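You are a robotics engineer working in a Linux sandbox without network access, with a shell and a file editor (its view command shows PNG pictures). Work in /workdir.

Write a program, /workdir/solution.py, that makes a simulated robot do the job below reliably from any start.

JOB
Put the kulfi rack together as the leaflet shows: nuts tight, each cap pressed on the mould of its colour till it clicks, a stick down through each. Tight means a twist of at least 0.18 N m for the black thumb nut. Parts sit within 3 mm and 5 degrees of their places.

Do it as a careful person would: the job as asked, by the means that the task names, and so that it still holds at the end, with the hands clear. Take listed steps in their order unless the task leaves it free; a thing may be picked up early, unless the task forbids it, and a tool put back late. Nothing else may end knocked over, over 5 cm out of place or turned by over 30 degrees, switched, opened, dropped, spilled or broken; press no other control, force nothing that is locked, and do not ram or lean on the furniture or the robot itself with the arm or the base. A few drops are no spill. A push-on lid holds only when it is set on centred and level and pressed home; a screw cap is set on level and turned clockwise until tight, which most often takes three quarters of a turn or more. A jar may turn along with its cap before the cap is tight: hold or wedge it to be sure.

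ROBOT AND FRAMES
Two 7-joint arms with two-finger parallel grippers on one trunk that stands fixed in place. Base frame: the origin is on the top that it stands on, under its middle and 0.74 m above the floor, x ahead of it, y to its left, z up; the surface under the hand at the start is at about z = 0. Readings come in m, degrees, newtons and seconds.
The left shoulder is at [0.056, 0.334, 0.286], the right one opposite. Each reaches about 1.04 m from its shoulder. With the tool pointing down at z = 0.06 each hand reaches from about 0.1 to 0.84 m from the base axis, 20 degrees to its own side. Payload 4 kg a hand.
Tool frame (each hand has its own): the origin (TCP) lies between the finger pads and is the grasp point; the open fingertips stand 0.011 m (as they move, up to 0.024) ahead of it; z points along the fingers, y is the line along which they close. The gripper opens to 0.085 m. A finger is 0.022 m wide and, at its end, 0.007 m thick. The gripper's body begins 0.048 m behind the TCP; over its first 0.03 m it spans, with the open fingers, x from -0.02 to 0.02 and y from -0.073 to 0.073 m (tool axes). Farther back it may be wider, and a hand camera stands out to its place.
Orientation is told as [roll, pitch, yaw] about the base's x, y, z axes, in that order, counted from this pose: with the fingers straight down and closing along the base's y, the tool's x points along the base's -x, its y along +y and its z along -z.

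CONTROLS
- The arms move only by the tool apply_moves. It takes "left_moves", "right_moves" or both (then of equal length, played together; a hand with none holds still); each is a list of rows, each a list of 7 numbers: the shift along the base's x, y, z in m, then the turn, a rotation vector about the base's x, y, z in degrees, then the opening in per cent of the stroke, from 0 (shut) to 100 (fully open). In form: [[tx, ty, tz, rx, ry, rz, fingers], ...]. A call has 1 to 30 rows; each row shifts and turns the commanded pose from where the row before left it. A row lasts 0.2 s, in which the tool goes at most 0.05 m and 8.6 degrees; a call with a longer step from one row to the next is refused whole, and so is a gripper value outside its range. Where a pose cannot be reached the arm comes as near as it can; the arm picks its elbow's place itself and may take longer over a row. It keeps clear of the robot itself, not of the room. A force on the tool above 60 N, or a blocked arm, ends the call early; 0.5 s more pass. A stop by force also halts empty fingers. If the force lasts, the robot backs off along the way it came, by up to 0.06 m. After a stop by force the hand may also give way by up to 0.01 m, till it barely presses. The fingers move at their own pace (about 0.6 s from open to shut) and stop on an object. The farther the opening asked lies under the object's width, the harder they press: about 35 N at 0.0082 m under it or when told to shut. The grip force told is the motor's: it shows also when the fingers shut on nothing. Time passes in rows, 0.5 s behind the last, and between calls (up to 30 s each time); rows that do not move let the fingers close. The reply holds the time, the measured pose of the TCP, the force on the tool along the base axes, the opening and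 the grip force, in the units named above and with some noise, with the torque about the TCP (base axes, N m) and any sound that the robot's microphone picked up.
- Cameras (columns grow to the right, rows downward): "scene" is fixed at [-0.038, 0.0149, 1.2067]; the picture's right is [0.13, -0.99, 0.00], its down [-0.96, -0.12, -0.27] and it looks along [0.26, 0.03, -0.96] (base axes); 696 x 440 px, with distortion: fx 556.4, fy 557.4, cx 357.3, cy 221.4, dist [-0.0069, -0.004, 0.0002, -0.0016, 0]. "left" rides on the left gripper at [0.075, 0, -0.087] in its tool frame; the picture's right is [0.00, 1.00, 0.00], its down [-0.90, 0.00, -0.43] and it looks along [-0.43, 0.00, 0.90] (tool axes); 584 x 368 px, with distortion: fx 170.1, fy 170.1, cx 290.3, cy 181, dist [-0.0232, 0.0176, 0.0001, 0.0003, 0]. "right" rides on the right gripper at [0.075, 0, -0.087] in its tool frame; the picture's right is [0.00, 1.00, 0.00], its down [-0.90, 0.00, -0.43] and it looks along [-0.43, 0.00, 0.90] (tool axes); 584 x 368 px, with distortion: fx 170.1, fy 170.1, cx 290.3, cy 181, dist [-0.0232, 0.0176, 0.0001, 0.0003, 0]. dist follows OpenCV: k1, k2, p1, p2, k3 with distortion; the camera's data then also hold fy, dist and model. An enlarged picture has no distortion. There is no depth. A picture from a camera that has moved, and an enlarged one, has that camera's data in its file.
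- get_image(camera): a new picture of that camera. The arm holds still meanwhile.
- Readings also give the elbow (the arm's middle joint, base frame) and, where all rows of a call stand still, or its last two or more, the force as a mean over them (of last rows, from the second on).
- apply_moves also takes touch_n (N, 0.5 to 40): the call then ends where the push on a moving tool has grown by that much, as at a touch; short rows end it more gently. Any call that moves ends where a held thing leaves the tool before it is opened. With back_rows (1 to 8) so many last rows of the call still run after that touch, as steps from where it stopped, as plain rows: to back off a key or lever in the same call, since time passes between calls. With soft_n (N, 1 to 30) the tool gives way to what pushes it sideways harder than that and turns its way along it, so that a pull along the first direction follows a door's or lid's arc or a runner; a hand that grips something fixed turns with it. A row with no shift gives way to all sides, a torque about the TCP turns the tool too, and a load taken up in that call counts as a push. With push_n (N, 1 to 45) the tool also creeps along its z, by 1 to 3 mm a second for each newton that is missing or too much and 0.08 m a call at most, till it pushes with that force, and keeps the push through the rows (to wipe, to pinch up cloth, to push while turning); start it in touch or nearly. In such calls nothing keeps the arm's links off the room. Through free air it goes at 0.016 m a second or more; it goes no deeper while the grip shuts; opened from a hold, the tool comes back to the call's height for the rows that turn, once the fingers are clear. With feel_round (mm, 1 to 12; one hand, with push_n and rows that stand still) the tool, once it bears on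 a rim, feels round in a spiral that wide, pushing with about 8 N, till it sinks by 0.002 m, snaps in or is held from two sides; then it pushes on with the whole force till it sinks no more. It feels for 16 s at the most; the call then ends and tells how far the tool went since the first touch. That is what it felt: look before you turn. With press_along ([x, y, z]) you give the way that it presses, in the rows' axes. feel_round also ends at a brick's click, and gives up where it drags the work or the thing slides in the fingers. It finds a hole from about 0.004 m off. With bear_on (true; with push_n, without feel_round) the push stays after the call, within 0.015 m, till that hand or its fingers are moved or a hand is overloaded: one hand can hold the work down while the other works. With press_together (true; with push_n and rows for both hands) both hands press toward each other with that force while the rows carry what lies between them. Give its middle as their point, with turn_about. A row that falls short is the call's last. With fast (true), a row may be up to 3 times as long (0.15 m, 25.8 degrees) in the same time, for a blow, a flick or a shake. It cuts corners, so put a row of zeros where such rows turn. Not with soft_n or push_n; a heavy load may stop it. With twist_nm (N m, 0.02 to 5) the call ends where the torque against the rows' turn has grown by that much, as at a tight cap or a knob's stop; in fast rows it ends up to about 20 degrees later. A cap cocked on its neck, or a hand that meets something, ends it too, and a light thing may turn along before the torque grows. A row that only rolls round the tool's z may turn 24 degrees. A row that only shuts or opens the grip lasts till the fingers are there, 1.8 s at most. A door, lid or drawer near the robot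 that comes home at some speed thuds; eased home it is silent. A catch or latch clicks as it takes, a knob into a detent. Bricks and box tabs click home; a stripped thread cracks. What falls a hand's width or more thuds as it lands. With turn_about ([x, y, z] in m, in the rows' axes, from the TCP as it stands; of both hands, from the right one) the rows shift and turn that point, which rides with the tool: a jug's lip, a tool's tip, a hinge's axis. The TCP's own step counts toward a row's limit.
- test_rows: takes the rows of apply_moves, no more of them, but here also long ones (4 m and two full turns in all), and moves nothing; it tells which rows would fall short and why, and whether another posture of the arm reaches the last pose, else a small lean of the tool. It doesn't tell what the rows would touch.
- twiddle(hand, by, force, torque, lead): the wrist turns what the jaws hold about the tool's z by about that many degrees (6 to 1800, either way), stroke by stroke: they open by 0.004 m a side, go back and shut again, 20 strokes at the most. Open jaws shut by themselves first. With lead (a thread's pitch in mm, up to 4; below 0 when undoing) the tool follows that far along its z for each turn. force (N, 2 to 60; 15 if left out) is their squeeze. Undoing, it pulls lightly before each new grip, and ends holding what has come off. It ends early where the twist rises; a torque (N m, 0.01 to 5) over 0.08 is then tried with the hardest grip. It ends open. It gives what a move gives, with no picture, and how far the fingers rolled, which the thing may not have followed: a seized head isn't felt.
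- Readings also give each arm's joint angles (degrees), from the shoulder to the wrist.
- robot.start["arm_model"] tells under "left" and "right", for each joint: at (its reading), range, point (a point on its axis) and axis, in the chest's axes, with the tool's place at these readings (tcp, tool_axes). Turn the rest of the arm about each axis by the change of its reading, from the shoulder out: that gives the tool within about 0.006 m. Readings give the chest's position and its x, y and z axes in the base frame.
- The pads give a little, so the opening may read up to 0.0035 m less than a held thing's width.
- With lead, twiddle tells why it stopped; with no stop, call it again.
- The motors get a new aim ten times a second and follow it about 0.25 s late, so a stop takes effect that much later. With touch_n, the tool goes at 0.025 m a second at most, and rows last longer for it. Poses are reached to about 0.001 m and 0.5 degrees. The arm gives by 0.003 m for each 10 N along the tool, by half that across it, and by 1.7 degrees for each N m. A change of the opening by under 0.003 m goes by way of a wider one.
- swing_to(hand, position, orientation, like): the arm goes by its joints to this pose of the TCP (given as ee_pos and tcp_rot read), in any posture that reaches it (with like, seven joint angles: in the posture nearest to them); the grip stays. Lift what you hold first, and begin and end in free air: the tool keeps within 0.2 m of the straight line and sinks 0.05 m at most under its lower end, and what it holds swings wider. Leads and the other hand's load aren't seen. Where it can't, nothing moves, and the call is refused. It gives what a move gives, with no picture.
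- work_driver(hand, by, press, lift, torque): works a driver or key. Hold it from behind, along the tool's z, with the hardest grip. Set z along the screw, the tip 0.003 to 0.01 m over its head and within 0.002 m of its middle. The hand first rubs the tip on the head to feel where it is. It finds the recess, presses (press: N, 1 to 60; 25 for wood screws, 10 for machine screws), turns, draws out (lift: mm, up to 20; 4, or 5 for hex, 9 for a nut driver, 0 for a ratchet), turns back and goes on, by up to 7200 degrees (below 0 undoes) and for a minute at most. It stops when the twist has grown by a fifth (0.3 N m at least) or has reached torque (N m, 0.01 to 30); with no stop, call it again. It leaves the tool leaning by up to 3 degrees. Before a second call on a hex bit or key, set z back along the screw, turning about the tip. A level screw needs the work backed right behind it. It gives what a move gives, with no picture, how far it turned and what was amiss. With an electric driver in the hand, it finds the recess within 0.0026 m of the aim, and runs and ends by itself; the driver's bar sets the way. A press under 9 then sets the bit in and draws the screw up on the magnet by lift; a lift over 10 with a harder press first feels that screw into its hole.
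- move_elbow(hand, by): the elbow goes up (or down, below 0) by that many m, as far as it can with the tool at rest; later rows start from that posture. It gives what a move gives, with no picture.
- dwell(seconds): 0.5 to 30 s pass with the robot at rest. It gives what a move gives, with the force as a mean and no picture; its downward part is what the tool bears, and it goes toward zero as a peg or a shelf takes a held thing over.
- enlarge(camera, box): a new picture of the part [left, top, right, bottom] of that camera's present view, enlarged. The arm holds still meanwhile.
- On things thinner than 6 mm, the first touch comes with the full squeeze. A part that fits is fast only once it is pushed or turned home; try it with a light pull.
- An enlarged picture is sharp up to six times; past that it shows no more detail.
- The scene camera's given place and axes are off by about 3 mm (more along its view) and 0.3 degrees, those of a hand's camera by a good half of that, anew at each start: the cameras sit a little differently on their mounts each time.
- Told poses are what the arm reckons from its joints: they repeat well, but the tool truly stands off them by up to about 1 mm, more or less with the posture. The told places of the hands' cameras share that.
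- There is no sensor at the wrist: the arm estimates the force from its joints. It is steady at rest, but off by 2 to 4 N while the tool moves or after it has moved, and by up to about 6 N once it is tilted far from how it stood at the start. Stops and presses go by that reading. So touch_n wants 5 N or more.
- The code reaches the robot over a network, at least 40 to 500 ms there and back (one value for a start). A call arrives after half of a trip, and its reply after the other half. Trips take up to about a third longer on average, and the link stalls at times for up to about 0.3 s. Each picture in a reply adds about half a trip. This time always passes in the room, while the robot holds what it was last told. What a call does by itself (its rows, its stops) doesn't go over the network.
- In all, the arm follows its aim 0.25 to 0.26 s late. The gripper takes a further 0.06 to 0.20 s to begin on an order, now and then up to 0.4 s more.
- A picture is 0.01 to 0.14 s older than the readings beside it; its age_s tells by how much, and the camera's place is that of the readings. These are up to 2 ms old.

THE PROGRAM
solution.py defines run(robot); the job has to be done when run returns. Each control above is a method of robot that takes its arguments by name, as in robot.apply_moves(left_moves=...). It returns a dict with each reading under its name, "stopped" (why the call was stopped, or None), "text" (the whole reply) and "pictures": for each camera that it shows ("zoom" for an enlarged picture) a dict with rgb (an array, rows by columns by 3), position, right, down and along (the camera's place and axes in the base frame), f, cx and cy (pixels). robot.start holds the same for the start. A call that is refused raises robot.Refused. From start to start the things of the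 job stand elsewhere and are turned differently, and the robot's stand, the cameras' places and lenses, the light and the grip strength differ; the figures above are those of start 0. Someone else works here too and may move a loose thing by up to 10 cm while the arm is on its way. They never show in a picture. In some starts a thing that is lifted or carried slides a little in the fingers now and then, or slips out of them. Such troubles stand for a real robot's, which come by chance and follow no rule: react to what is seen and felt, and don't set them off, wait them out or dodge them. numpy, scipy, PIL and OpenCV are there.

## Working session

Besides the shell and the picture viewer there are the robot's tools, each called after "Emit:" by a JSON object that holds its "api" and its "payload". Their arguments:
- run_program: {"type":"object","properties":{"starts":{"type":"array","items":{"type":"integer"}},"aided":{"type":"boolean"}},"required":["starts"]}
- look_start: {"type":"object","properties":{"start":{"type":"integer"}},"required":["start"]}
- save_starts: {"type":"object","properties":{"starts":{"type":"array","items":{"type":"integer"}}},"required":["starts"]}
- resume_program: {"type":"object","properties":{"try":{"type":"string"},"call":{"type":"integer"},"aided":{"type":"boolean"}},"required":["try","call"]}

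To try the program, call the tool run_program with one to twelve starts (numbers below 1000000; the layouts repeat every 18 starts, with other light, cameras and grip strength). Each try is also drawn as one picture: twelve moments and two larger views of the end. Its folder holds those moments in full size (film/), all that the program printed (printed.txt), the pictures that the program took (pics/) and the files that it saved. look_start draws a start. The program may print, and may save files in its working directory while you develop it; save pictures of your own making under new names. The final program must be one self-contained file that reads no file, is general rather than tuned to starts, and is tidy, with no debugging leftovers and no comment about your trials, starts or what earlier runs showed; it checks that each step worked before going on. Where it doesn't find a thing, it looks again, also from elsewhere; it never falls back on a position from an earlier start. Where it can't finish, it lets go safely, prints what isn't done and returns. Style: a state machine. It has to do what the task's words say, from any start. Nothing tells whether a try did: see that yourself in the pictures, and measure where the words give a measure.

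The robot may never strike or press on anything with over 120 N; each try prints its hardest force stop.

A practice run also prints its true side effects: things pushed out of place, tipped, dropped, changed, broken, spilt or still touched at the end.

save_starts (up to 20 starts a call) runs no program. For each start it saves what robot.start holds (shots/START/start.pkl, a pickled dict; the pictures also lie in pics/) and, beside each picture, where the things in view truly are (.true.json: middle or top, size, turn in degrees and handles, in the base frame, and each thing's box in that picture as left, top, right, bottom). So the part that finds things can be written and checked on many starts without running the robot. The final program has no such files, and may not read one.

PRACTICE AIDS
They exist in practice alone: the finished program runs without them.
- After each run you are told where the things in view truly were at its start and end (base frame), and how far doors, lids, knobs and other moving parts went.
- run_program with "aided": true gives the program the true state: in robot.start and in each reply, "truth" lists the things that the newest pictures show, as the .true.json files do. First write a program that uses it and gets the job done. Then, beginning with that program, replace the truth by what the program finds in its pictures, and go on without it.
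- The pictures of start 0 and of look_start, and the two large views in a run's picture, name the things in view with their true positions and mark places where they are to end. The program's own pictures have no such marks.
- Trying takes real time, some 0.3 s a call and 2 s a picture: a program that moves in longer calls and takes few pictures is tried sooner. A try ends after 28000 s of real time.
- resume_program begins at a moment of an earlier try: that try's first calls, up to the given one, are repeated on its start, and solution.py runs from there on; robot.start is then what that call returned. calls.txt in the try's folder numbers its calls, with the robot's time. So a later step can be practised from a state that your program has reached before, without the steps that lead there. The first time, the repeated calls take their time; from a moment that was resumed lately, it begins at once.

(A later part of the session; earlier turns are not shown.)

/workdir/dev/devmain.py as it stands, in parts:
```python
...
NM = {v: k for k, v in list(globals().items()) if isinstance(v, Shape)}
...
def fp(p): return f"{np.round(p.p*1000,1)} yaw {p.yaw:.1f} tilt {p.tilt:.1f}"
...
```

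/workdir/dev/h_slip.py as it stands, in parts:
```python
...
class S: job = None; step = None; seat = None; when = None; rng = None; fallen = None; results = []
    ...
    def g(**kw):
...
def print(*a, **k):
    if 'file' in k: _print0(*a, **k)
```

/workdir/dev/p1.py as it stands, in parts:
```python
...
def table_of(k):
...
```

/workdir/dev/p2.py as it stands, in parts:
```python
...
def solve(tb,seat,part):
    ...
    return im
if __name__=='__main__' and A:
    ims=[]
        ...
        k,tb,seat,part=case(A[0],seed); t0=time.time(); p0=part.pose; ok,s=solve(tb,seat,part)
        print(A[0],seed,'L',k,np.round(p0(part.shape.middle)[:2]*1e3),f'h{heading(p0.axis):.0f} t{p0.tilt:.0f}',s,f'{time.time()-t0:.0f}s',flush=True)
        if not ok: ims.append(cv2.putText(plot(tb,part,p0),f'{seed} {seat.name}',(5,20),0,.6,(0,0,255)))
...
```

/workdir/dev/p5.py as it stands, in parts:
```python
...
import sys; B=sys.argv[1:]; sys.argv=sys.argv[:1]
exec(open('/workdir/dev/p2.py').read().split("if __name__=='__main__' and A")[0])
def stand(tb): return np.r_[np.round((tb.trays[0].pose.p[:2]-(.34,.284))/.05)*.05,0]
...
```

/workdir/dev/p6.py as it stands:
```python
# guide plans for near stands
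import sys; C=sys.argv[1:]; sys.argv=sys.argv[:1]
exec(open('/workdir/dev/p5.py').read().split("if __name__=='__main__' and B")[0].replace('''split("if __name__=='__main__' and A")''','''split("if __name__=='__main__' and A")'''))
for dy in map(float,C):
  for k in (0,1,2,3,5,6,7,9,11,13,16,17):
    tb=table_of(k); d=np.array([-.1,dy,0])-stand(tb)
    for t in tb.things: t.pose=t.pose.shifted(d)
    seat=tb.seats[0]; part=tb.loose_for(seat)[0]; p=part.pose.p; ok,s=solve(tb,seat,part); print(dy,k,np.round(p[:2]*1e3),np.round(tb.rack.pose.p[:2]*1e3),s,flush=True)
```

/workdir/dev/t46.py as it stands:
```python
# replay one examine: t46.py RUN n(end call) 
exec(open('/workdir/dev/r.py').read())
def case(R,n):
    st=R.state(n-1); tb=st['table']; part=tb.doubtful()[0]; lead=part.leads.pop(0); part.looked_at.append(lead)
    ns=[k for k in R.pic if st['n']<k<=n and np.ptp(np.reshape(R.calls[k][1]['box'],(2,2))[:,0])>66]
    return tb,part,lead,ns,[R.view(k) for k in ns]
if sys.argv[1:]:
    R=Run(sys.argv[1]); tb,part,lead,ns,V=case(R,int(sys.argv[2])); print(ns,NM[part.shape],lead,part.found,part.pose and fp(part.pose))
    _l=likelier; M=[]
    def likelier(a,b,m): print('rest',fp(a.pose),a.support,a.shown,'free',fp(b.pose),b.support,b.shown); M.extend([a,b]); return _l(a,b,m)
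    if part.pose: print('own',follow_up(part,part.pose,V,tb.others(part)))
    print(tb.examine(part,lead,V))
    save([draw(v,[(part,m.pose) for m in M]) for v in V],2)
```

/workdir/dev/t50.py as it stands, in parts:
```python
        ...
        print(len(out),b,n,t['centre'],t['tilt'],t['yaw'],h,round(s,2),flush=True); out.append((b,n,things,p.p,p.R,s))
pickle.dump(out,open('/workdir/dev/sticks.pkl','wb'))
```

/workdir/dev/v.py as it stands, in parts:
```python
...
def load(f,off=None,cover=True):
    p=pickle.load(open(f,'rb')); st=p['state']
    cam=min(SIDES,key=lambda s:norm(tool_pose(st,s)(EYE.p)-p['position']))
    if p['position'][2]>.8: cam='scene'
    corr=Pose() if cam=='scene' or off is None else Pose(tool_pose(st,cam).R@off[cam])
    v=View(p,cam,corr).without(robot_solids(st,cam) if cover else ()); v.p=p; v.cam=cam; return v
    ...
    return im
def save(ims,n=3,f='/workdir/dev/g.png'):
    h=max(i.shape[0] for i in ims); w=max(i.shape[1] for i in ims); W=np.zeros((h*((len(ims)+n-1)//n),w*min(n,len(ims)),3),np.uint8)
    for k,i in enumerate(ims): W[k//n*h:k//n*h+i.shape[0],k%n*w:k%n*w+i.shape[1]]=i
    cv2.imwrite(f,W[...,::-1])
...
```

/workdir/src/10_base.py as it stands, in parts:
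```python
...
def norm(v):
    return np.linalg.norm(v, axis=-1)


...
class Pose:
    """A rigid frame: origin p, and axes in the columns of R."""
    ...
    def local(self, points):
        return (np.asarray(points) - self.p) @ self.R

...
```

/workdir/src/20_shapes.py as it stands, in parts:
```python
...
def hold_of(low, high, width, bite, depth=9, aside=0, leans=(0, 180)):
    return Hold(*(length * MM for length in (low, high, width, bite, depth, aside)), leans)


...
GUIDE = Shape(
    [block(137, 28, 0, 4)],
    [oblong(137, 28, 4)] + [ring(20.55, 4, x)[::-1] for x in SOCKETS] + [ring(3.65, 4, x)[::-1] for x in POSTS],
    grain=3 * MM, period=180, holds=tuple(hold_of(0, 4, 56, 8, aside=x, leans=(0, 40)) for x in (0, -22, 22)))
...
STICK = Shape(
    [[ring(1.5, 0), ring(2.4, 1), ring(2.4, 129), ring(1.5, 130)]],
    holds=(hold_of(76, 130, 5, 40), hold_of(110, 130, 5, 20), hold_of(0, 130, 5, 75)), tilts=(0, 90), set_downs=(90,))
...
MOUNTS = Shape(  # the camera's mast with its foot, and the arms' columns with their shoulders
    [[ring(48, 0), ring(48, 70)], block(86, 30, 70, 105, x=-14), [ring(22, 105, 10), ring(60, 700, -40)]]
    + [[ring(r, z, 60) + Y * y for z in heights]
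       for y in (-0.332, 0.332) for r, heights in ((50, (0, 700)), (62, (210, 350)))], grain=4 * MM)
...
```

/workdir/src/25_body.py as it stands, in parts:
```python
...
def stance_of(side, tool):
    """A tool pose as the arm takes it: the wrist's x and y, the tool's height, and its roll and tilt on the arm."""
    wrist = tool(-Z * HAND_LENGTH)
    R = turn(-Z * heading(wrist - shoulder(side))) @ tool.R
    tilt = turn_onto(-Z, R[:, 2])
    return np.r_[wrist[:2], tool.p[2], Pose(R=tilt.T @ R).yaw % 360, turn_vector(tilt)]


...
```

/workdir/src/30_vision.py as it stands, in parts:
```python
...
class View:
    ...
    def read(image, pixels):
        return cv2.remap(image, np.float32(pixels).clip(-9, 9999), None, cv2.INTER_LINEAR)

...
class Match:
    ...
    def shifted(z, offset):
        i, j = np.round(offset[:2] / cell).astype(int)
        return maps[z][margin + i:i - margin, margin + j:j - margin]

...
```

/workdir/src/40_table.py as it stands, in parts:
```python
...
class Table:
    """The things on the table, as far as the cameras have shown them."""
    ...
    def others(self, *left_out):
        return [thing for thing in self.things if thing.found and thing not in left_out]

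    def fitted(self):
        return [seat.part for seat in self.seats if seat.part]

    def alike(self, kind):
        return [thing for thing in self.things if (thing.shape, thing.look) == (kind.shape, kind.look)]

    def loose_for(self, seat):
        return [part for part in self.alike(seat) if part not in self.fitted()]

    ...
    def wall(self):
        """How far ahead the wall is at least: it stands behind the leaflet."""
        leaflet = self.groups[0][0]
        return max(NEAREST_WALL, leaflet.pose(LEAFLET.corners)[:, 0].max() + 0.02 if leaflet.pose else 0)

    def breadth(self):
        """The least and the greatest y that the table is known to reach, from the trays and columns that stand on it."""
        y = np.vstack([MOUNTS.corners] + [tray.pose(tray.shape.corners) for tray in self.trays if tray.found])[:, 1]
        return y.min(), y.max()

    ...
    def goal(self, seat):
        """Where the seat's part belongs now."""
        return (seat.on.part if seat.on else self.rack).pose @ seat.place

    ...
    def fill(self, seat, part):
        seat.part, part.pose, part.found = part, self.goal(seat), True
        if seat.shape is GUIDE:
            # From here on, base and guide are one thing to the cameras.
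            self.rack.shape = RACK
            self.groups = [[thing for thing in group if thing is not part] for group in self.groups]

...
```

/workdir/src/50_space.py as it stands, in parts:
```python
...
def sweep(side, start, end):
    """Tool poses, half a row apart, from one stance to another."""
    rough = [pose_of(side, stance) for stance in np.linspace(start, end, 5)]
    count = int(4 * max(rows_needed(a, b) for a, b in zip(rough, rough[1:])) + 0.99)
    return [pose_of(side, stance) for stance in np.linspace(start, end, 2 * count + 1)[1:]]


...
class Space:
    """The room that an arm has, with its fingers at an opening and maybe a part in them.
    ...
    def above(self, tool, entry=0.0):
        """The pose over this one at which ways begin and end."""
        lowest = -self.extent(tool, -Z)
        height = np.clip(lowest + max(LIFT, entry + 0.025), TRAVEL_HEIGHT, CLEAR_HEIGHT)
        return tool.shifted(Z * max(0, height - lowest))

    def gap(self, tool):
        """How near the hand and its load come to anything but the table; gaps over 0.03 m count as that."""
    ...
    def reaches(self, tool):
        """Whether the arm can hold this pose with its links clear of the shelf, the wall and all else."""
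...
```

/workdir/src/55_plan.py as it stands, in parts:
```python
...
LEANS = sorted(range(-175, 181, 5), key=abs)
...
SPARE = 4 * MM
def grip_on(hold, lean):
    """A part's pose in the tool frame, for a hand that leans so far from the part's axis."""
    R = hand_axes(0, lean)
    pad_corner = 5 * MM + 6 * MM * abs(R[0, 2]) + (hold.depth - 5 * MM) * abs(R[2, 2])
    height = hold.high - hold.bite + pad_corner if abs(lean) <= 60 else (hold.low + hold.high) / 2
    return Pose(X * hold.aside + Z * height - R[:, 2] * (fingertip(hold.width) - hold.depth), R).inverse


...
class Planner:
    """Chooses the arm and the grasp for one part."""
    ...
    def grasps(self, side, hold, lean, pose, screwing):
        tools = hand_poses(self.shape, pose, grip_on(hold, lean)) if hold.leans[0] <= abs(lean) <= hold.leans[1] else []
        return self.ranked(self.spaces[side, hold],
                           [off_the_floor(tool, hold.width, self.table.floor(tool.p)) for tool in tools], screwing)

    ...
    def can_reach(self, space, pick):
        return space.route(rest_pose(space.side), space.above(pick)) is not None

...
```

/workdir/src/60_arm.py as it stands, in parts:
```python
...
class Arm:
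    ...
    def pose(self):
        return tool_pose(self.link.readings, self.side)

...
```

```bash
cd /workdir; pgrep -af t48; ls -la /tmp/ex_*; python dev/t49.py a
```

```text
-rw-r--r-- 1 agent agent 30314 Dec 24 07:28 /tmp/ex_a_0.pkl
-rw-r--r-- 1 agent agent 30753 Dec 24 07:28 /tmp/ex_a_1.pkl
-rw-r--r-- 1 agent agent   616 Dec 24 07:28 /tmp/ex_b_0.pkl
-rw-r--r-- 1 agent agent   617 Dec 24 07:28 /tmp/ex_b_1.pkl
033_start35 109 GUIDE ([304.0, -156.0, 10.0], 15) | OFF8/15 t0:0.67 t15:0.75
041_start70 225 NUT ([463.0, -658.0, 9.0], 0) | OFF599/28 t0:0.28 t28:0.42
Counter({'ok': 117, 'non': 22, 'OFF': 2})
  NUT ok [38, 44, 44, 48, 50, 52, 52, 54, 59] none [(0, 20), (22, 30), (27, 26)] err [0.8 0.6 0.1]
  CAP ok [34, 46, 53, 54, 54, 57, 57, 60, 61] none [(0, 21), (0, 22), (0, 23), (0, 32), (22, 22)] err [1.2 0.8 0.3]
  MOULD ok [33, 48, 52, 54, 54, 57, 61, 62, 62] none [(21, 29)] err [1.1 1.1 0.2]
  STICK ok [0, 23, 24, 26, 43, 47, 52, 53, 54] none [(33, 33), (36, 40), (38, 38), (41, 41), (41, 43)] err [1.2 1.  0.9]
  GUIDE ok [23, 40, 44, 56, 59, 63, 75, 77, 87] none [] err [1.3 0.8 0.7]
```

```bash
cd /workdir; cat dev/ed.py; cat > dev/p7.py <<'EOF'
# planner on the recorded stick drops: p7.py [indices]
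import sys; B=sys.argv[1:]; sys.argv=sys.argv[:1]
exec(open('/workdir/dev/p2.py').read().split("if __name__=='__main__' and A")[0])
CASES=pickle.load(open('/workdir/dev/sticks.pkl','rb'))
def scase(i):
    b,n,things,p,R,s=CASES[i]; tb=Table(); fitted=[]
    israck=any(t[0]=='RACK' for t in things)
    for nm,look,pp,RR,f in things:
        if nm in('RACK','BASE'): tb.rack.pose=Pose(pp,RR); tb.rack.found=True
    if israck: tb.fill(tb.seats[0],tb.groups[1][1])
    for nm,look,pp,RR,f in things:
        if nm in('RACK','BASE'): continue
        th=[x for x in tb.things if NM[x.shape]==nm and x.look==look and not x.found]
        if not th: continue
        th=th[0]; th.pose=Pose(pp,RR); th.found=True
        if f: fitted.append(th)
    for seat in tb.seats[1:]:
        if seat.on and not seat.on.part: continue
        for th in fitted:
            if th.shape is seat.shape and norm(th.pose.p-tb.goal(seat).p)<.015: seat.part=th
    seat=[s for s in tb.seats if s.shape is STICK and not s.part and s.on.part][0]
    part=[x for x in tb.alike(seat) if not x.found][0]; part.pose=Pose(p,R); part.found=True
    return tb,seat,part
def plot2(tb,part,pose,extra=()):
    im=np.full((300,300,3),255,np.uint8); c=pose(STICK.middle); px=lambda P:np.c_[150-(P[:,1]-c[1])*800,150-(P[:,0]-c[0])*800].astype(int)
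    P=np.vstack([MOUNTS.skin]+[t.pose(t.shape.skin) for t in tb.others(part)])
    for u,z in zip(px(P),P[:,2]): cv2.circle(im,tuple(map(int,u)),0,(0,0,255) if z>.04 else (90,90,90))
    for u in px(pose(part.shape.skin)): cv2.circle(im,tuple(map(int,u)),1,(255,0,0),-1)
    for e in extra:
        for u in px(e): cv2.circle(im,tuple(map(int,u)),1,(0,160,0),-1)
    return cv2.rectangle(im,(0,0),(299,299),(0,0,0))
if __name__=='__main__' and B!=['none']:
    ims=[]; done=[]
    for i in (map(int,B) if B else range(len(CASES))):
        tb,seat,part=scase(i); p0=part.pose; t0=time.time()
        if any(b==CASES[i][0] and norm(m-part.middle)<.004 for b,m in done): continue
        done.append((CASES[i][0],part.middle))
        ok,s=solve(tb,seat,part); ends=tb.rack.pose.local(p0([0*Z,.13*Z]))
        print(i,CASES[i][0],f'sup{CASES[i][5]:.2f}',np.round(p0(STICK.middle)*1e3),f't{p0.tilt:.0f} rack',np.round(ends*1e3).astype(int).tolist(),s,f'{time.time()-t0:.0f}s',flush=True)
        if not ok: ims.append(cv2.putText(plot2(tb,part,p0),f'{i}',(5,20),0,.6,(0,0,255)))
    if ims: save(ims,5,'/workdir/dev/g.png')
EOF
OMP_NUM_THREADS=1 timeout 570 python dev/p7.py
```

```text
def sub(f,a,b,n=1):
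    f='/workdir/'+(f if '/' in f else [p for p in __import__('glob').glob('src/'+f+'*',root_dir='/workdir')][0])
    s=open(f).read(); assert s.count(a)>=1,(f,a); assert n==0 or s.count(a)==n,(f,a,s.count(a)); open(f,'w').write(s.replace(a,b))
def between(f,a,b,new):
    f='/workdir/'+(f if '/' in f else [p for p in __import__('glob').glob('src/'+f+'*',root_dir='/workdir')][0])
    s=open(f).read(); i=s.index(a); j=s.index(b,i+1) if b else len(s); open(f,'w').write(s[:i]+new+s[j:])
0 031_start18 sup0.28 [235. -48.  10.] t90 rack [[-32, 32, 10], [97, 22, 11]]  NONE 37s
2 031_start20 sup0.50 [ 299. -297.   69.] t2 rack [[209, 5, 5], [214, 5, 135]]  r-5:3/5c1 3s
3 031_start25 sup0.71 [ 291. -192.    2.] t90 rack [[-24, -105, 2], [105, -93, 3]]  l-90:0/0c1>t90 r-50:40/50c12 66s
4 031_start25 sup0.39 [ 348. -379.   69.] t3 rack [[237, -86, 4], [235, -93, 134]]  r0:3/0c1 1s
5 031_start26 sup0.72 [ 303. -270.   10.] t96 rack [[206, -21, 17], [96, -88, 4]]  r60:36/30c17>t90 r-50:40/50c12 20s
6 031_start28 sup0.11 [ 397. -153.  145.] t14 rack [[8, 19, 81], [18, -10, 207]]  r-5:9/5c2 3s
7 031_start31 sup0.48 [ 349. -338.   69.] t2 rack [[208, -8, 4], [208, -13, 134]]  r0:2/0c1 1s
8 031_start31 sup0.68 [ 278. -203.    7.] t86 rack [[122, -126, 3], [25, -39, 12]]  l-90:4/0c4>t90 l-55:35/55c16 72s
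9 031_start32 sup0.63 [ 324. -123.    2.] t90 rack [[-88, -57, 2], [39, -85, 2]]  NONE 36s
10 031_start32 sup0.74 [ 381. -329.   33.] t65 rack [[242, -27, 6], [125, -12, 61]]  r-100:35/10c12>t90 r-55:35/55c12 21s
11 032_start24 sup0.37 [ 252. -282.   69.] t4 rack [[203, -43, 5], [203, -34, 134]]  r-5:9/5c2 3s
12 032_start29 sup0.37 [ 255. -344.   69.] t2 rack [[209, -16, 3], [209, -21, 133]]  r-10:8/10c3 4s
13 032_start33 sup0.57 [425. -90.   2.] t90 rack [[54, 66, 2], [-68, 112, 1]]  l95:5/5c11>t90 r-40:50/40c13 24s
14 032_start33 sup0.61 [ 360. -216.   16.] t92 rack [[178, 83, 19], [70, 10, 14]]  NONE 17s
15 032_start33 sup0.75 [ 270. -260.   14.] t83 rack [[248, -21, 6], [123, -51, 22]]  NONE 28s
16 033_start21 sup0.66 [301. 100.  13.] t92 rack [[169, -70, 15], [43, -40, 10]]  r-75:13/15c8>t90 l-55:35/55c12 8s
17 033_start21 sup0.76 [259. 217.   2.] t90 rack [[-82, -63, 1], [48, -73, 1]]  NONE 32s
19 033_start22 sup0.61 [231. -44.   2.] t90 rack [[-143, 102, 1], [-23, 54, 1]]  l-90:0/0c2>t90 l-55:35/55c13 11s
20 033_start23 sup0.67 [373.  38.  46.] t47 rack [[-59, 87, 1], [-59, -8, 90]]  l-130:3/40c8>t90 l-55:35/55c12 53s
21 033_start23 sup0.66 [374.  -3.   2.] t90 rack [[-125, 75, 1], [5, 84, 1]]  NONE 74s
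22 033_start23 sup0.12 [284.  78.  77.] t7 rack [[26, 9, 13], [30, -7, 143]]  l0:7/0c1 3s
23 033_start23 sup0.78 [185. 277.   2.] t90 rack [[102, -138, 3], [153, -258, 3]]  r-55:35/55c13 2s
```

```bash
cd /workdir; for d in runs/02[3-9]* runs/030* runs/03[4-9]* runs/040*; do [ -f $d/printed.txt ] && grep -H -i -E "left the tool|leaves the tool|not in the fingers|slip" $d/printed.txt | grep -v practice | cut -c1-220; done; python dev/t49.py a b
```

```text
runs/028_start16/printed.txt:[821s #411] carry: the orange cap is not in the fingers
runs/028_start4/printed.txt:[925s #512] screw: the left arm was stopped: stopped in row 2 (left hand): the held thing left the tool; the commanded pose is now the measured one
runs/029_start11/printed.txt:[953s #554] aim: the stick for the green cap is not in the fingers
runs/029_start17/printed.txt:[785s #490] carry: the stick for the orange cap is not in the fingers
runs/034_start44/printed.txt:[934s #500] carry: the stick for the blue cap is not in the fingers
runs/035_start49/printed.txt:[874s #437] aim: the right arm was stopped: stopped in row 4 (right hand): the held thing left the tool; the commanded pose is now the measured one
runs/035_start53/printed.txt:[742s #458] carry: the stick for the pink cap is not in the fingers
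runs/035_start53/printed.txt:[883s #573] carry: the stick for the blue cap is not in the fingers
runs/035_start56/printed.txt:[254s #121] screw: the right arm was stopped: stopped in row 9 (right hand): the held thing left the tool; the commanded pose is now the measured one
runs/035_start57/printed.txt:[2713s #968] carry: the left arm was stopped: stopped in row 12 (left hand): the held thing left the tool; the commanded pose is now the measured one
runs/035_start57/printed.txt:[2779s #990] screw: the left arm was stopped: stopped in row 8 (left hand): the held thing left the tool; the commanded pose is now the measured one
runs/035_start57/printed.txt:[3155s #1117] tighten: the right arm was stopped: stopped in row 3 (right hand): the held thing left the tool; the commanded pose is now the measured one
runs/035_start57/printed.txt:[3294s #1172] grasp: the right arm was stopped: stopped in row 3 (right hand): the held thing left the tool; the commanded pose is now the measured one
runs/037_start60/printed.txt:[970s #469] carry: the right arm was stopped: stopped in row 6 (right hand): the held thing left the tool; the commanded pose is now the measured one
runs/037_start61/printed.txt:[577s #241] carry: the pink mould is not in the fingers
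runs/040_start76/printed.txt:[391s #167] carry: the left arm was stopped: stopped in row 8 (left hand): the held thing left the tool; the commanded pose is now the measured one
033_start35 109 GUIDE ([304.0, -156.0, 10.0], 15) | OFF8/15 t0:0.67 t15:0.75 | OFF8/15 t0:0.68 t15:0.76
Counter({'ok': 117, 'non': 22, 'OFF': 2})
  NUT ok [38, 44, 44, 48, 50, 52, 52, 54, 59] none [(0, 20), (22, 30), (27, 26)] err [0.8 0.6 0.1]
  CAP ok [34, 46, 53, 54, 54, 57, 57, 60, 61] none [(0, 21), (0, 22), (0, 23), (0, 32), (22, 22)] err [1.2 0.8 0.3]
  MOULD ok [33, 48, 52, 54, 54, 57, 61, 62, 62] none [(21, 29)] err [1.1 1.1 0.2]
  STICK ok [0, 23, 24, 26, 43, 47, 52, 53, 54] none [(33, 33), (36, 40), (38, 38), (41, 41), (41, 43)] err [1.2 1.  0.9]
  GUIDE ok [23, 40, 44, 56, 59, 63, 75, 77, 87] none [] err [1.3 0.8 0.7]
Counter({'ok': 49, 'non': 9, 'OFF': 1})
  NUT ok [56] none [] err [0.3 0.1 0.2]
  CAP ok [41, 66, 67, 69, 70, 70, 71, 74, 74] none [] err [1.1 1.  0.3]
  MOULD ok [34, 59, 64, 65, 66, 67, 67, 68, 69] none [(0, 29)] err [1.  0.9 0.2]
  STICK ok [25, 48, 56, 61, 62, 64, 64, 66, 67] none [(22, 22), (38, 38), (40, 41), (42, 43), (43, 43)] err [1.  1.1 0.8]
  GUIDE ok [23, 40, 45, 57, 78] none [] err [1.6 1.  0.6]
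```

```bash
cd /workdir; cat dev/l.sh; for x in "029_start11 545 575" "029_start17 484 510" "034_start44 494 520" "035_start49 428 455" "035_start53 450 480" "035_start53 566 592" "037_start60 462 490"; do set -- $x; echo "== $1"; awk -v a=$2 -v b=$3 '{ if (match($0,/#[0-9]+/)) { n=substr($0,RSTART+1,RLENGTH-1)+0; if (n>=a && n<=b) print } }' runs/$1/log.txt | grep -E "examine|STEP|^\[|not in|left the" | cut -c1-200 | head -14; done
```

```text
#!/bin/bash
# dev/l.sh run from to : compact log between call numbers
awk -v a=$2 -v b=$3 '{ if (match($0,/#[0-9]+/)) n=substr($0,RSTART+1,RLENGTH-1)+0; if (n>=a && n<=b) print }' runs/*$1/log.txt | grep -v "review took 0" | sed -e 's/  */ /g' -e 's/bamboo//g; s/kulfi rack base//; s/stopped in row.*asked.*/STOP/; s/stopped in row.*as was.*/STOP/; s/apply_moves//; s/heard None//; s/black thumb//; s/kulfi//' | cut -c1-${4:-190}
== 029_start11
[946s #550] GRASP stick for the green cap
[949s #552] CARRY stick for the green cap
[951s #553] AIM stick for the green cap
[953s #554] RECOVER stick for the green cap
[954s #557] CHOOSE stick for the green cap
[954s #557] REACH stick for the green cap
[982s #570] GRASP stick for the green cap
[985s #572] CARRY stick for the green cap
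[996s #575] AIM stick for the green cap
== 029_start17
[782s #488] GRASP stick for the orange cap
[785s #490] CARRY stick for the orange cap
[785s #490] RECOVER stick for the orange cap
[787s #493] CHOOSE stick for the orange cap
[787s #493] REACH stick for the orange cap
[804s #504] GRASP stick for the orange cap
[807s #506] CARRY stick for the orange cap
[810s #507] AIM stick for the orange cap
== 034_start44
[931s #498] GRASP stick for the blue cap
[934s #500] CARRY stick for the blue cap
[934s #500] RECOVER stick for the blue cap
[936s #503] CHOOSE stick for the blue cap
[936s #503] INSPECT stick for the blue cap
    #511 examine 4v lead [ 380. -392.    6.] 16s mid [ 379. -392.    8.] tilt 91 
[952s #511] CHOOSE stick for the blue cap
[952s #511] REACH stick for the blue cap
[998s #520] GRASP stick for the blue cap
== 035_start49
[865s #431] GRASP orange cap
[869s #433] CARRY orange cap
[871s #434] AIM orange cap
    #437 apply_moves {'touch_n': 12} -> [ 354.3 -159.1  133.1] yaw -139.0 tilt 179.9 F [0.9, -2.5, -0.3] w 0.0104 g 0.0 q3 -35.6 heard None stop stopped in row 4 (right hand): the held thing left the 
[874s #437] RECOVER orange cap
[877s #440] CHOOSE orange cap
[877s #440] INSPECT orange cap
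    #448 examine 4v lead [ 329. -177.   20.] 12s NOTHING
[888s #448] CHOOSE orange cap
[888s #448] INSPECT orange cap
== 035_start53
[739s #456] GRASP stick for the pink cap
[742s #458] CARRY stick for the pink cap
[742s #458] RECOVER stick for the pink cap
[743s #461] CHOOSE stick for the pink cap
[743s #461] INSPECT stick for the pink cap
    #471 examine 4v lead [ 300. -383.   69.] 13s mid [ 299. -386.   69.] tilt 3 
[760s #471] CHOOSE stick for the pink cap
[760s #471] REACH stick for the pink cap
== 035_start53
[880s #571] GRASP stick for the blue cap
[883s #573] CARRY stick for the blue cap
[883s #573] RECOVER stick for the blue cap
[885s #576] CHOOSE stick for the blue cap
[885s #576] INSPECT stick for the blue cap
    #584 examine 4v lead [ 301. -506.   69.] 13s mid [ 302. -506.   68.] tilt 3 
[896s #584] CHOOSE stick for the blue cap
[896s #584] REACH stick for the blue cap
== 037_start60
[964s #466] GRASP orange cap
[968s #468] CARRY orange cap
    #469 apply_moves {} -> [ 277.3 -107.9  168.4] yaw -126.4 tilt 179.6 F [-1.9, 0.5, 0.8] w 0.0096 g 0.1 q3 -11.0 heard thud stop stopped in row 6 (right hand): the held thing left the tool; the comm
[970s #469] RECOVER orange cap
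[972s #472] CHOOSE orange cap
[972s #472] INSPECT orange cap
    #480 examine 4v lead [193. -41.  12.] 13s mid [193. -40.  12.] tilt 0 
[985s #480] CHOOSE orange cap
[985s #480] REACH orange cap
```

```bash
cd /workdir; while pgrep -f t48.py >/dev/null; do sleep 5; done; python dev/t49.py a b
```

```text
033_start35 109 GUIDE ([304.0, -156.0, 10.0], 15) | OFF8/15 t0:0.67 t15:0.75 | OFF8/15 t0:0.68 t15:0.76
041_start70 225 NUT ([463.0, -658.0, 9.0], 0) | OFF599/28 t0:0.28 t28:0.42 | none t0:0.31 t16:0.38
Counter({'ok': 117, 'non': 22, 'OFF': 2})
  NUT ok [38, 44, 44, 48, 50, 52, 52, 54, 59] none [(0, 20), (22, 30), (27, 26)] err [0.8 0.6 0.1]
  CAP ok [34, 46, 53, 54, 54, 57, 57, 60, 61] none [(0, 21), (0, 22), (0, 23), (0, 32), (22, 22)] err [1.2 0.8 0.3]
  MOULD ok [33, 48, 52, 54, 54, 57, 61, 62, 62] none [(21, 29)] err [1.1 1.1 0.2]
  STICK ok [0, 23, 24, 26, 43, 47, 52, 53, 54] none [(33, 33), (36, 40), (38, 38), (41, 41), (41, 43)] err [1.2 1.  0.9]
  GUIDE ok [23, 40, 44, 56, 59, 63, 75, 77, 87] none [] err [1.3 0.8 0.7]
Counter({'ok': 117, 'non': 23, 'OFF': 1})
  NUT ok [46, 52, 53, 54, 55, 55, 56, 56, 59] none [(0, 22), (22, 31), (28, 27), (31, 38)] err [1.  0.5 0.1]
  CAP ok [41, 55, 57, 60, 60, 62, 64, 66, 67] none [(0, 21), (0, 22), (0, 23), (0, 32), (22, 23)] err [1.1 0.8 0.3]
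  MOULD ok [34, 54, 58, 59, 63, 64, 64, 65, 66] none [(0, 29)] err [1.  1.1 0.2]
  STICK ok [0, 23, 25, 26, 48, 52, 55, 56, 56] none [(39, 39), (40, 41), (42, 42), (42, 43), (43, 43)] err [1.1 1.1 0.6]
  GUIDE ok [23, 40, 45, 57, 63, 65, 77, 78, 89] none [] err [1.2 0.8 0.7]
```

```bash
cd /workdir; cat dev/t46.py; OMP_NUM_THREADS=1 python dev/t46.py 041_start70 225
```

```text
# replay one examine: t46.py RUN n(end call) 
exec(open('/workdir/dev/r.py').read())
def case(R,n):
    st=R.state(n-1); tb=st['table']; part=tb.doubtful()[0]; lead=part.leads.pop(0); part.looked_at.append(lead)
    ns=[k for k in R.pic if st['n']<k<=n and np.ptp(np.reshape(R.calls[k][1]['box'],(2,2))[:,0])>66]
    return tb,part,lead,ns,[R.view(k) for k in ns]
if sys.argv[1:]:
    R=Run(sys.argv[1]); tb,part,lead,ns,V=case(R,int(sys.argv[2])); print(ns,NM[part.shape],lead,part.found,part.pose and fp(part.pose))
    _l=likelier; M=[]
    def likelier(a,b,m): print('rest',fp(a.pose),a.support,a.shown,'free',fp(b.pose),b.support,b.shown); M.extend([a,b]); return _l(a,b,m)
    if part.pose: print('own',follow_up(part,part.pose,V,tb.others(part)))
    print(tb.examine(part,lead,V))
    save([draw(v,[(part,m.pose) for m in M]) for v in V],2)
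[219, 221, 223, 225] NUT [ 0.3784 -0.0544  0.017 ] True [ 463.6 -655.7   -0.1] yaw -0.0 tilt 0.0
own Match(pose=<__main__.Pose object at 0x7f8574d763c0>, support=0.0, shown=0)
rest [321.3 -79.8  42.5] yaw 90.3 tilt 0.0 0.3101252608551417 167 free [321.5 -82.5  42.9] yaw 90.3 tilt 16.4 0.37828131323080666 186
False
```

```bash
cd /workdir; export OMP_NUM_THREADS=1; (python dev/p1.py 0 1 2 3 4 5 6 7 8 > /tmp/p1a.txt &  python dev/p1.py 9 10 11 12 13 14 15 16 17 > /tmp/p1b.txt; wait); cat /tmp/p1a.txt /tmp/p1b.txt | cut -c1-200
```

```text
0 28s G:l5/6 N:l5/3>r0/1a210 N:r0/1a210 M:l0/0 M:l0/0 M:l0/0 M:l0/0 C:l15/5 C:r0/0 C:r0/0 C:r10/5 S:r0/0 S:r0/0 S:r0/0 S:r0/0
1 38s G:l0/4 N:r10/3>l0/1a210 N:r0/1a210 M:l0/1 M:l30/8 M:l0/1 M:r5/4 C:r0/2 C:l10/3 C:l0/1 C:l0/0 S:l0/1 S:r0/1 S:r0/0 S:r0/0
2 24s G:r30/10 N:r0/1a210 N:r0/1a210 M:l0/0 M:l0/0 M:r0/0 M:r0/0 C:r10/4 C:r0/1 C:l15/4 C:l0/1 S:r0/1 S:r0/1 S:r0/1 S:r0/1
3 31s G:l0/3 N:l0/3a210 N:l0/3a210 M:l25/7 M:l5/2 M:r5/3 M:l5/2 C:l0/1 C:r5/4 C:l0/0 C:l0/1 S:l0/0 S:l0/0 S:l0/0 S:l0/0
4 49s G:r20/8 N:r0/1a210 N:r0/0>l15/12a90 M:r0/0 M:l0/1 M:l0/0 M:l10/4 C:l0/0 C:r0/1 C:l15/4 C:l0/1 S:r0/1 S:r0/1 S:r5/2 S:r15/5
5 20s G:l10/8 N:l0/2a210 N:r0/2a210 M:l0/0 M:r0/1 M:r0/0 M:l0/0 C:l0/0 C:r10/5 C:l0/0 C:l0/0 S:r0/1 S:r0/1 S:r0/0 S:r0/0
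6 38s G:r30/11 N:l15/6>r0/1a210 N:r0/3a210 M:r20/6 M:r0/0 M:r0/2 M:l0/1 C:l5/1 C:l0/0 C:r0/0 C:r0/1 S:l0/2 S:r10/3 S:r10/3 S:r5/2
7 24s G:r5/6 N:l5/3>r0/1a210 N:r0/2a210 M:l0/0 M:r0/0 M:l0/1 M:r0/0 C:r0/1 C:l0/1 C:r0/2 C:r0/2 S:r0/0 S:r0/0 S:r0/1 S:r0/0
8 20s G:r5/6 N:r0/1a210 N:r0/2a210 M:l0/0 M:l0/0 M:r0/0 M:l0/1 C:r0/1 C:r0/0 C:r10/4 C:r0/1 S:r0/1 S:r0/1 S:r0/1 S:r0/0
9 60s G:l5/6 N:r0/1a210 N:r0/5a120 M:l0/1 M:l25/7 M:r0/0 M:l0/1 C:l0/0 C:r10/4 C:r0/1 C:r0/0 S:r0/0 S:r0/0 S:r0/0 S:r0/0
10 33s G:r5/6 N:r15/3>r0/1a210 N:r0/1a210 M:r0/0 M:r0/0 M:l0/1 M:l0/2 C:l0/0 C:l0/2 C:r5/1 C:r10/5 S:r0/0 S:r0/1 S:r0/1 S:r0/0
11 46s G:r25/9 N:r5/5>r0/1a210 N:r40/11>l0/2a210 M:l0/0 M:l0/0 M:r10/3 M:l0/1 C:r0/0 C:r20/7 C:r0/1 C:r0/1 S:r10/3 S:r10/3 S:r5/2 S:r5/1
12 26s G:l5/6 N:l0/1a210 N:l10/4>r0/1a210 M:r5/3 M:l0/1 M:r0/2 M:r0/0 C:l5/1 C:l0/0 C:l0/1 C:r0/1 S:r0/0 S:r0/0 S:r0/0 S:r0/0
13 24s G:r5/6 N:l0/2a210 N:r0/1a210 M:l0/0 M:l0/1 M:r0/1 M:r0/2 C:r0/0 C:r0/0 C:r0/0 C:r5/3 S:r0/0 S:r0/0 S:r0/1 S:r0/0
14 20s G:r5/6 N:r0/1a210 N:r0/1a210 M:l0/0 M:l0/1 M:r0/1 M:r0/1 C:r0/0 C:l0/2 C:r0/0 C:r10/5 S:r0/1 S:r0/1 S:r0/1 S:r0/0
15 32s G:r25/9 N:r0/1a210 N:r35/10>r0/1a210 M:r0/1 M:l0/1 M:l0/1 M:l0/1 C:r20/6 C:l5/2 C:r25/8 C:r0/0 S:r0/0 S:r0/0 S:r0/1 S:r0/0
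16 26s G:r5/6 N:l20/7>r0/1a210 N:r0/1>l0/2a210 M:l0/1 M:r0/2 M:l0/1 M:l0/1 C:l0/0 C:l0/0 C:r0/0 C:l0/1 S:r0/0 S:r0/0 S:r0/1 S:r0/0
17 17s G:r10/7 N:r0/3a210 N:r0/1a210 M:l0/0 M:r0/2 M:r0/1 M:l0/1 C:r15/4 C:r0/0 C:l0/1 C:r0/1 S:r0/1 S:r0/1 S:r0/1 S:r0/0
```

```bash
cd /workdir; export OMP_NUM_THREADS=1; (timeout 560 python dev/p6.py -.1 -.05 0 > /tmp/p6a.txt &  timeout 560 python dev/p6.py .05 .1 .15 > /tmp/p6b.txt; wait); cat /tmp/p6a.txt /tmp/p6b.txt | cut -c1-200 | grep -E ">|NONE|LOOP"; wc -l /tmp/p6?.txt; python - <<'EOF'
import sys; sys.argv=sys.argv[:1]
exec(open('/workdir/dev/p5.py').read().split("if __name__=='__main__' and B")[0])
for k in range(18):
    tb=table_of(k); print(k,stand(tb)[:2],np.round(tb.breadth(),2),np.round(tb.rack.pose.p[:2],2),round(tb.rack.pose.yaw),round(tb.wall(),2))
EOF
```

```text
-0.1 0 [ 178. -448.] [  96. -126.]  NONE
-0.05 0 [ 178. -398.] [ 96. -76.]  NONE
0.0 0 [ 178. -348.] [ 96. -26.]  NONE
0.0 1 [ 166. -356.] [286. -39.]  NONE
0.0 2 [ 167. -350.] [254. -35.]  NONE
0.0 3 [ 176. -350.] [279. -34.]  NONE
0.0 6 [ 174. -342.] [276. -26.]  NONE
0.0 7 [ 176. -351.] [275. -28.]  NONE
0.0 9 [ 175. -348.] [250. -40.]  NONE
0.0 11 [ 179. -354.] [281. -36.]  NONE
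0.0 13 [ 176. -351.] [259. -31.]  NONE
0.05 0 [ 178. -298.] [96. 24.]  NONE
  36 /tmp/p6a.txt
  36 /tmp/p6b.txt
  72 total
0 [-0.  0.] [-0.49  0.43] [ 0.2  -0.03] -66 0.73
1 [-0.   0.1] [-0.4   0.52] [0.39 0.06] -89 0.73
2 [-0.05 -0.05] [-0.55  0.39] [ 0.3  -0.08] -93 0.67
3 [-0.05  0.25] [-0.39  0.67] [0.33 0.22] -77 0.66
4 [-0.05 -0.1 ] [-0.59  0.39] [ 0.15 -0.13] -91 0.67
5 [-0.  0.] [-0.5   0.43] [0.31 0.08] -180 0.74
6 [-0.1  -0.05] [-0.54  0.39] [ 0.28 -0.08] -87 0.65
7 [-0.  -0.1] [-0.6   0.39] [ 0.37 -0.13] -75 0.71
8 [-0.  -0.1] [-0.6   0.39] [ 0.36 -0.12] -91 0.72
9 [0. 0.] [-0.49  0.43] [ 0.35 -0.04] -89 0.72
10 [ 0.  -0.1] [-0.59  0.39] [ 0.4  -0.14] -96 0.72
11 [-0.1 -0.1] [-0.6   0.39] [ 0.28 -0.14] -93 0.65
12 [-0. -0.] [-0.5   0.42] [ 0.35 -0.03] -91 0.72
13 [-0.  -0.1] [-0.6   0.39] [ 0.36 -0.13] -90 0.75
14 [-0.  -0.1] [-0.59  0.39] [ 0.4  -0.14] -89 0.74
15 [-0.05 -0.05] [-0.55  0.39] [ 0.33 -0.09] -99 0.7
16 [-0.  -0.1] [-0.58  0.39] [ 0.31 -0.11] -130 0.72
17 [-0.05 -0.15] [-0.64  0.39] [ 0.26 -0.17] -59 0.66
```

```bash
cd /workdir; export OMP_NUM_THREADS=1; cat > /tmp/q1.py <<'EOF'
import sys; C=sys.argv[1:]; sys.argv=sys.argv[:1]
exec(open('/workdir/dev/p5.py').read().split("if __name__=='__main__' and B")[0])
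GUIDE.holds=tuple(hold_of(0, 4, 56, 8, aside=x, leans=(0, int(C[0]))) for x in eval(C[1]))
for dy in (0,):
  for k in (0,1,2,3,6,7,9,11,13):
    tb=table_of(k); d=np.array([-.1,dy,0])-stand(tb)
    for t in tb.things: t.pose=t.pose.shifted(d)
    seat=tb.seats[0]; part=tb.loose_for(seat)[0]; p=part.pose; P=Planner(tb,part,[])
    G=[(s[0],round(h.aside*1e3),l,len(P.grasps(s,h,l,tb.goal(seat),False))) for s,h in P.spaces for l in LEANS if P.grasps(s,h,l,p,False)]
    ok,s=solve(tb,seat,part); print(dy,k,np.round(p.p[:2]*1e3),np.round(tb.rack.pose.p[:2]*1e3),s,G,flush=True)
EOF
(python /tmp/q1.py 40 "(0,-22,22)" > /tmp/a.txt & python /tmp/q1.py 55 "(0,-22,22,-44,44)" > /tmp/b.txt; wait); cat /tmp/a.txt /tmp/b.txt | cut -c1-400
```

```text
0 0 [ 178. -348.] [ 96. -26.]  NONE [('r', -22, -40, 0)]
0 1 [ 166. -356.] [286. -39.]  NONE [('r', -22, -40, 1)]
0 2 [ 167. -350.] [254. -35.]  NONE []
0 3 [ 176. -350.] [279. -34.]  NONE [('r', -22, -40, 1)]
0 6 [ 174. -342.] [276. -26.]  NONE []
0 7 [ 176. -351.] [275. -28.]  NONE [('r', -22, -40, 1)]
0 9 [ 175. -348.] [250. -40.]  NONE [('r', -22, -40, 1)]
0 11 [ 179. -354.] [281. -36.]  NONE [('l', -22, 10, 1), ('r', -22, -40, 1)]
0 13 [ 176. -351.] [259. -31.]  NONE [('r', -22, -40, 1)]
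0 0 [ 178. -348.] [ 96. -26.]  NONE [('l', -44, 15, 1), ('l', 44, 10, 0), ('l', 44, 15, 0), ('l', 44, 20, 0), ('l', 44, 25, 0), ('l', 44, 30, 0), ('l', 44, 35, 0), ('r', 0, -45, 0), ('r', 0, -50, 0), ('r', -22, -40, 0), ('r', -22, -45, 0), ('r', -44, -35, 0), ('r', -44, -40, 0), ('r', -44, -45, 0), ('r', -44, -50, 0)]
0 1 [ 166. -356.] [286. -39.]  NONE [('r', 0, -50, 0), ('r', -22, -40, 1), ('r', -22, -45, 1), ('r', -44, -35, 1), ('r', -44, -40, 1), ('r', -44, -45, 1), ('r', -44, -50, 1)]
0 2 [ 167. -350.] [254. -35.]  r-40:40/40c19 [('l', 44, 30, 0), ('l', 44, 35, 0), ('r', -22, -45, 1), ('r', -44, -40, 1), ('r', -44, -45, 1), ('r', -44, -50, 1)]
0 3 [ 176. -350.] [279. -34.]  r-45:45/45c13 [('l', 44, 20, 1), ('l', 44, 25, 0), ('l', 44, 30, 0), ('l', 44, 35, 0), ('r', 0, -45, 0), ('r', 0, -50, 0), ('r', -22, -40, 1), ('r', -22, -45, 2), ('r', -44, -35, 1), ('r', -44, -40, 1), ('r', -44, -45, 2), ('r', -44, -50, 1)]
0 6 [ 174. -342.] [276. -26.]  r-40:40/40c21 [('l', 44, 10, 1), ('l', 44, 15, 1), ('l', 44, 20, 1), ('l', 44, 25, 0), ('l', 44, 30, 0), ('l', 44, 35, 0), ('r', -22, -45, 1), ('r', -44, -40, 1), ('r', -44, -45, 1), ('r', -44, -50, 1)]
0 7 [ 176. -351.] [275. -28.]  r-45:45/45c13 [('l', -44, 15, 1), ('l', 44, 20, 1), ('l', 44, 25, 0), ('l', 44, 30, 0), ('l', 44, 35, 0), ('r', 0, -45, 0), ('r', 0, -50, 0), ('r', -22, -40, 1), ('r', -22, -45, 2), ('r', -44, -35, 1), ('r', -44, -40, 1), ('r', -44, -45, 1), ('r', -44, -50, 1)]
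0 9 [ 175. -348.] [250. -40.]  r-45:45/45c20 [('l', 44, 20, 1), ('l', 44, 25, 0), ('l', 44, 30, 0), ('l', 44, 35, 0), ('r', 0, -45, 0), ('r', 0, -50, 0), ('r', -22, -40, 1), ('r', -22, -45, 1), ('r', -44, -35, 1), ('r', -44, -40, 1), ('r', -44, -45, 1), ('r', -44, -50, 1)]
0 11 [ 179. -354.] [281. -36.]  r-45:45/45c20 [('l', -22, 10, 1), ('l', -44, 15, 1), ('l', -44, 20, 1), ('l', -44, 25, 1), ('l', 44, 15, 1), ('l', 44, 20, 1), ('l', 44, 25, 1), ('l', 44, 30, 0), ('l', 44, 35, 0), ('r', 0, -45, 0), ('r', 0, -50, 0), ('r', -22, -40, 1), ('r', -22, -45, 1), ('r', -44, -35, 1), ('r', -44, -40, 1), ('r', -44, -45, 1), ('r', -44, -50, 1)]
0 13 [ 176. -351.] [259. -31.]  r-45:45/45c20 [('l', 44, 25, 0), ('l', 44, 30, 0), ('l', 44, 35, 0), ('r', 0, -45, 0), ('r', 0, -50, 0), ('r', -22, -40, 1), ('r', -22, -45, 1), ('r', -44, -35, 1), ('r', -44, -40, 1), ('r', -44, -45, 1), ('r', -44, -50, 1)]
```

```bash
cd /workdir; export OMP_NUM_THREADS=1; cat > /tmp/q2.py <<'EOF'
import sys; C=sys.argv[1:]; sys.argv=sys.argv[:1]
exec(open('/workdir/dev/p5.py').read().split("if __name__=='__main__' and B")[0])
for k in (1,7):
    tb=table_of(k); d=np.array([-.1,0,0])-stand(tb)
    for t in tb.things: t.pose=t.pose.shifted(d)
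    seat=tb.seats[0]; part=tb.loose_for(seat)[0]; p=part.pose; P=Planner(tb,part,[]); h=GUIDE.holds[1]; s='right'
    pick=P.grasps(s,h,-40,p,False)[0][1]; place=P.grasps(s,h,-40,tb.goal(seat),False)[0][1]
    print(fp(pick),fp(place),stance_of(s,pick),stance_of(s,place),P.can_reach(P.spaces[s,h],pick),tb.wall())
    L=Space(tb,s,h.width,[part],(GUIDE,grip_on(h,-40)),SPARE); a,b=L.above(pick),L.above(place)
    for t in (a,b): print(fp(t),[(L.reaches(t.shifted(Z*r)),round(L.gap(t.shifted(Z*r))*1e3)) for r in (0,.025,.055,.09,.13,.19)])
    for lane in (.25,.3,.33,.36,.44):
      for rise in (0,.055,.09):
        ends=np.array([stance_of(s,t) for t in (a,b)]); ends[:,2]+=rise; il=ends.copy(); il[:,0]=lane
        st=[ends[0],*il,ends[1]]
        print(lane,rise,' | '.join(''.join('R' if not L.reaches(t) else 'g' if L.gap(t)<.02 else '.' for t in sweep(s,u,v)) for u,v in zip(st,st[1:])))
EOF
python /tmp/q2.py
```

```text
[ 166. -385.   36.] yaw 90 tilt 140 [286. -10.  65.] yaw -89 tilt 140 [  0.1655  -0.5842   0.036  157.0833  15.5766  36.8456   0.    ] [  0.2807   0.1891   0.065  204.3609 -16.5003  36.4396   0.    ] True 0.65
[ 166. -385.  120.] yaw 90 tilt 140 [(np.True_, 18), (np.True_, 18), (np.True_, 9), (np.True_, 7), (np.True_, 7), (np.True_, 6)]
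[286. -10. 125.] yaw -89 tilt 140 [(np.True_, 30), (np.True_, 30), (np.True_, 30), (np.True_, 30), (np.True_, 30), (False, 30)]
0.25 0 gggg | gggggggRRRRRRRRRRRRRRRRRRRRRRRRRRRggggggggggggggg..gggggggg..... | ..
0.25 0.055 g... | ...gggggggRRRRRRRRRRRRRRRRRRRRggggggggggggggggggg............... | ..
0.25 0.09 g... | ..ggggggggggggggRRRRRRRRggggggggggggggggggggggggg............... | ..
0.3 0 gggggggg | ggggggggggggRRRRRRRRRRgggggggggggggggggggggggggggg.... | ..
0.3 0.055 g....... | ....gggggggggggggggggggggggggggggggggggg.............. | ..
0.3 0.09 gg...... | ...ggggggggggggggggggggggggggggggggggggg.............. | ..
0.33 0 gggggggg | gggggggggggggggggggggggggggggggggggggggggggggg.... | ..
0.33 0.055 g....... | .....gggggggggggggggggggggggggggggg............... | ..
0.33 0.09 g....... | ....gggggggggggggggggggggggggggggggg.............. | ..
0.36 0 gggggggggg | ggggggggggggggggggggggggggggggggggggggggggg..... | ....
0.36 0.055 g......... | ......ggggggggggggggggggggggggggg............... | ....
0.36 0.09 g......... | .....gggggggggggggggggggggggggggg............... | ....
0.44 0 gggggggggggg | ggggRRRRRRRRRRRRRRRRgggggggggggggg...... | ......
0.44 0.055 g........... | ........gggggggggggggg.................. | ......
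0.44 0.09 g........... | .......ggggggggggggggg.................. | ......
[ 176. -380.   36.] yaw 90 tilt 140 [268.   0.  65.] yaw -75 tilt 140 [  0.1765  -0.579    0.036  154.7893  17.04    36.1942   0.    ] [  0.2177   0.1928   0.0648 211.2785 -20.7708  34.1877   0.    ] True 0.65
[ 176. -380.  120.] yaw 90 tilt 140 [(np.True_, 22), (np.True_, 22), (np.True_, 12), (np.True_, 11), (np.True_, 11), (np.True_, 10)]
[268.   0. 125.] yaw -75 tilt 140 [(np.True_, 30), (np.True_, 30), (np.True_, 30), (np.True_, 30), (np.True_, 30), (np.True_, 30)]
0.25 0 gggg | gggggggRRRRRRRRRRRRRRRRRRRRRRRRRRRggggggggggggg..gggggggggggg..... | ..
0.25 0.055 g... | ...gggggggRRRRRRRRRRRRRRRRRRRRggggggggggggggggg................... | ..
0.25 0.09 g... | ..gggggggggggggggRRRRRRgggggggggggggggggggggggg................... | ..
0.3 0 gggggg | gggggggggggggRRRRRRRRRggggggggggggggggggggggggggggg..... | ....
0.3 0.055 ...... | ......gggggggggggggggggggggggggggggggg.................. | ....
0.3 0.09 g..... | .....ggggggggggggggggggggggggggggggggg.................. | ....
0.33 0 gggggggg | gggggggggggggggggggggggggggggggggggggggggggggg...... | ....
0.33 0.055 g....... | ......ggggggggggggggggggggggggggggg................. | ....
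0.33 0.09 g....... | ......ggggggggggggggggggggggggggggg................. | ....
0.36 0 gggggggg | gggggggggggggggggggggggggggggggggggggggggggg...... | ......
0.36 0.055 ........ | .......ggggggggggggggggggggggggg.....g............ | ......
0.36 0.09 g....... | .......ggggggggggggggggggggggggg.................. | ......
0.44 0 gggggggggggg | ggggRRRRRRRRRRRRRRRRRgggggggggggg....ggggg | g.......
0.44 0.055 ............ | .........ggggggggggggg....gggggg.......... | ........
0.44 0.09 g........... | ........gggggggggggggg.................... | ........
```

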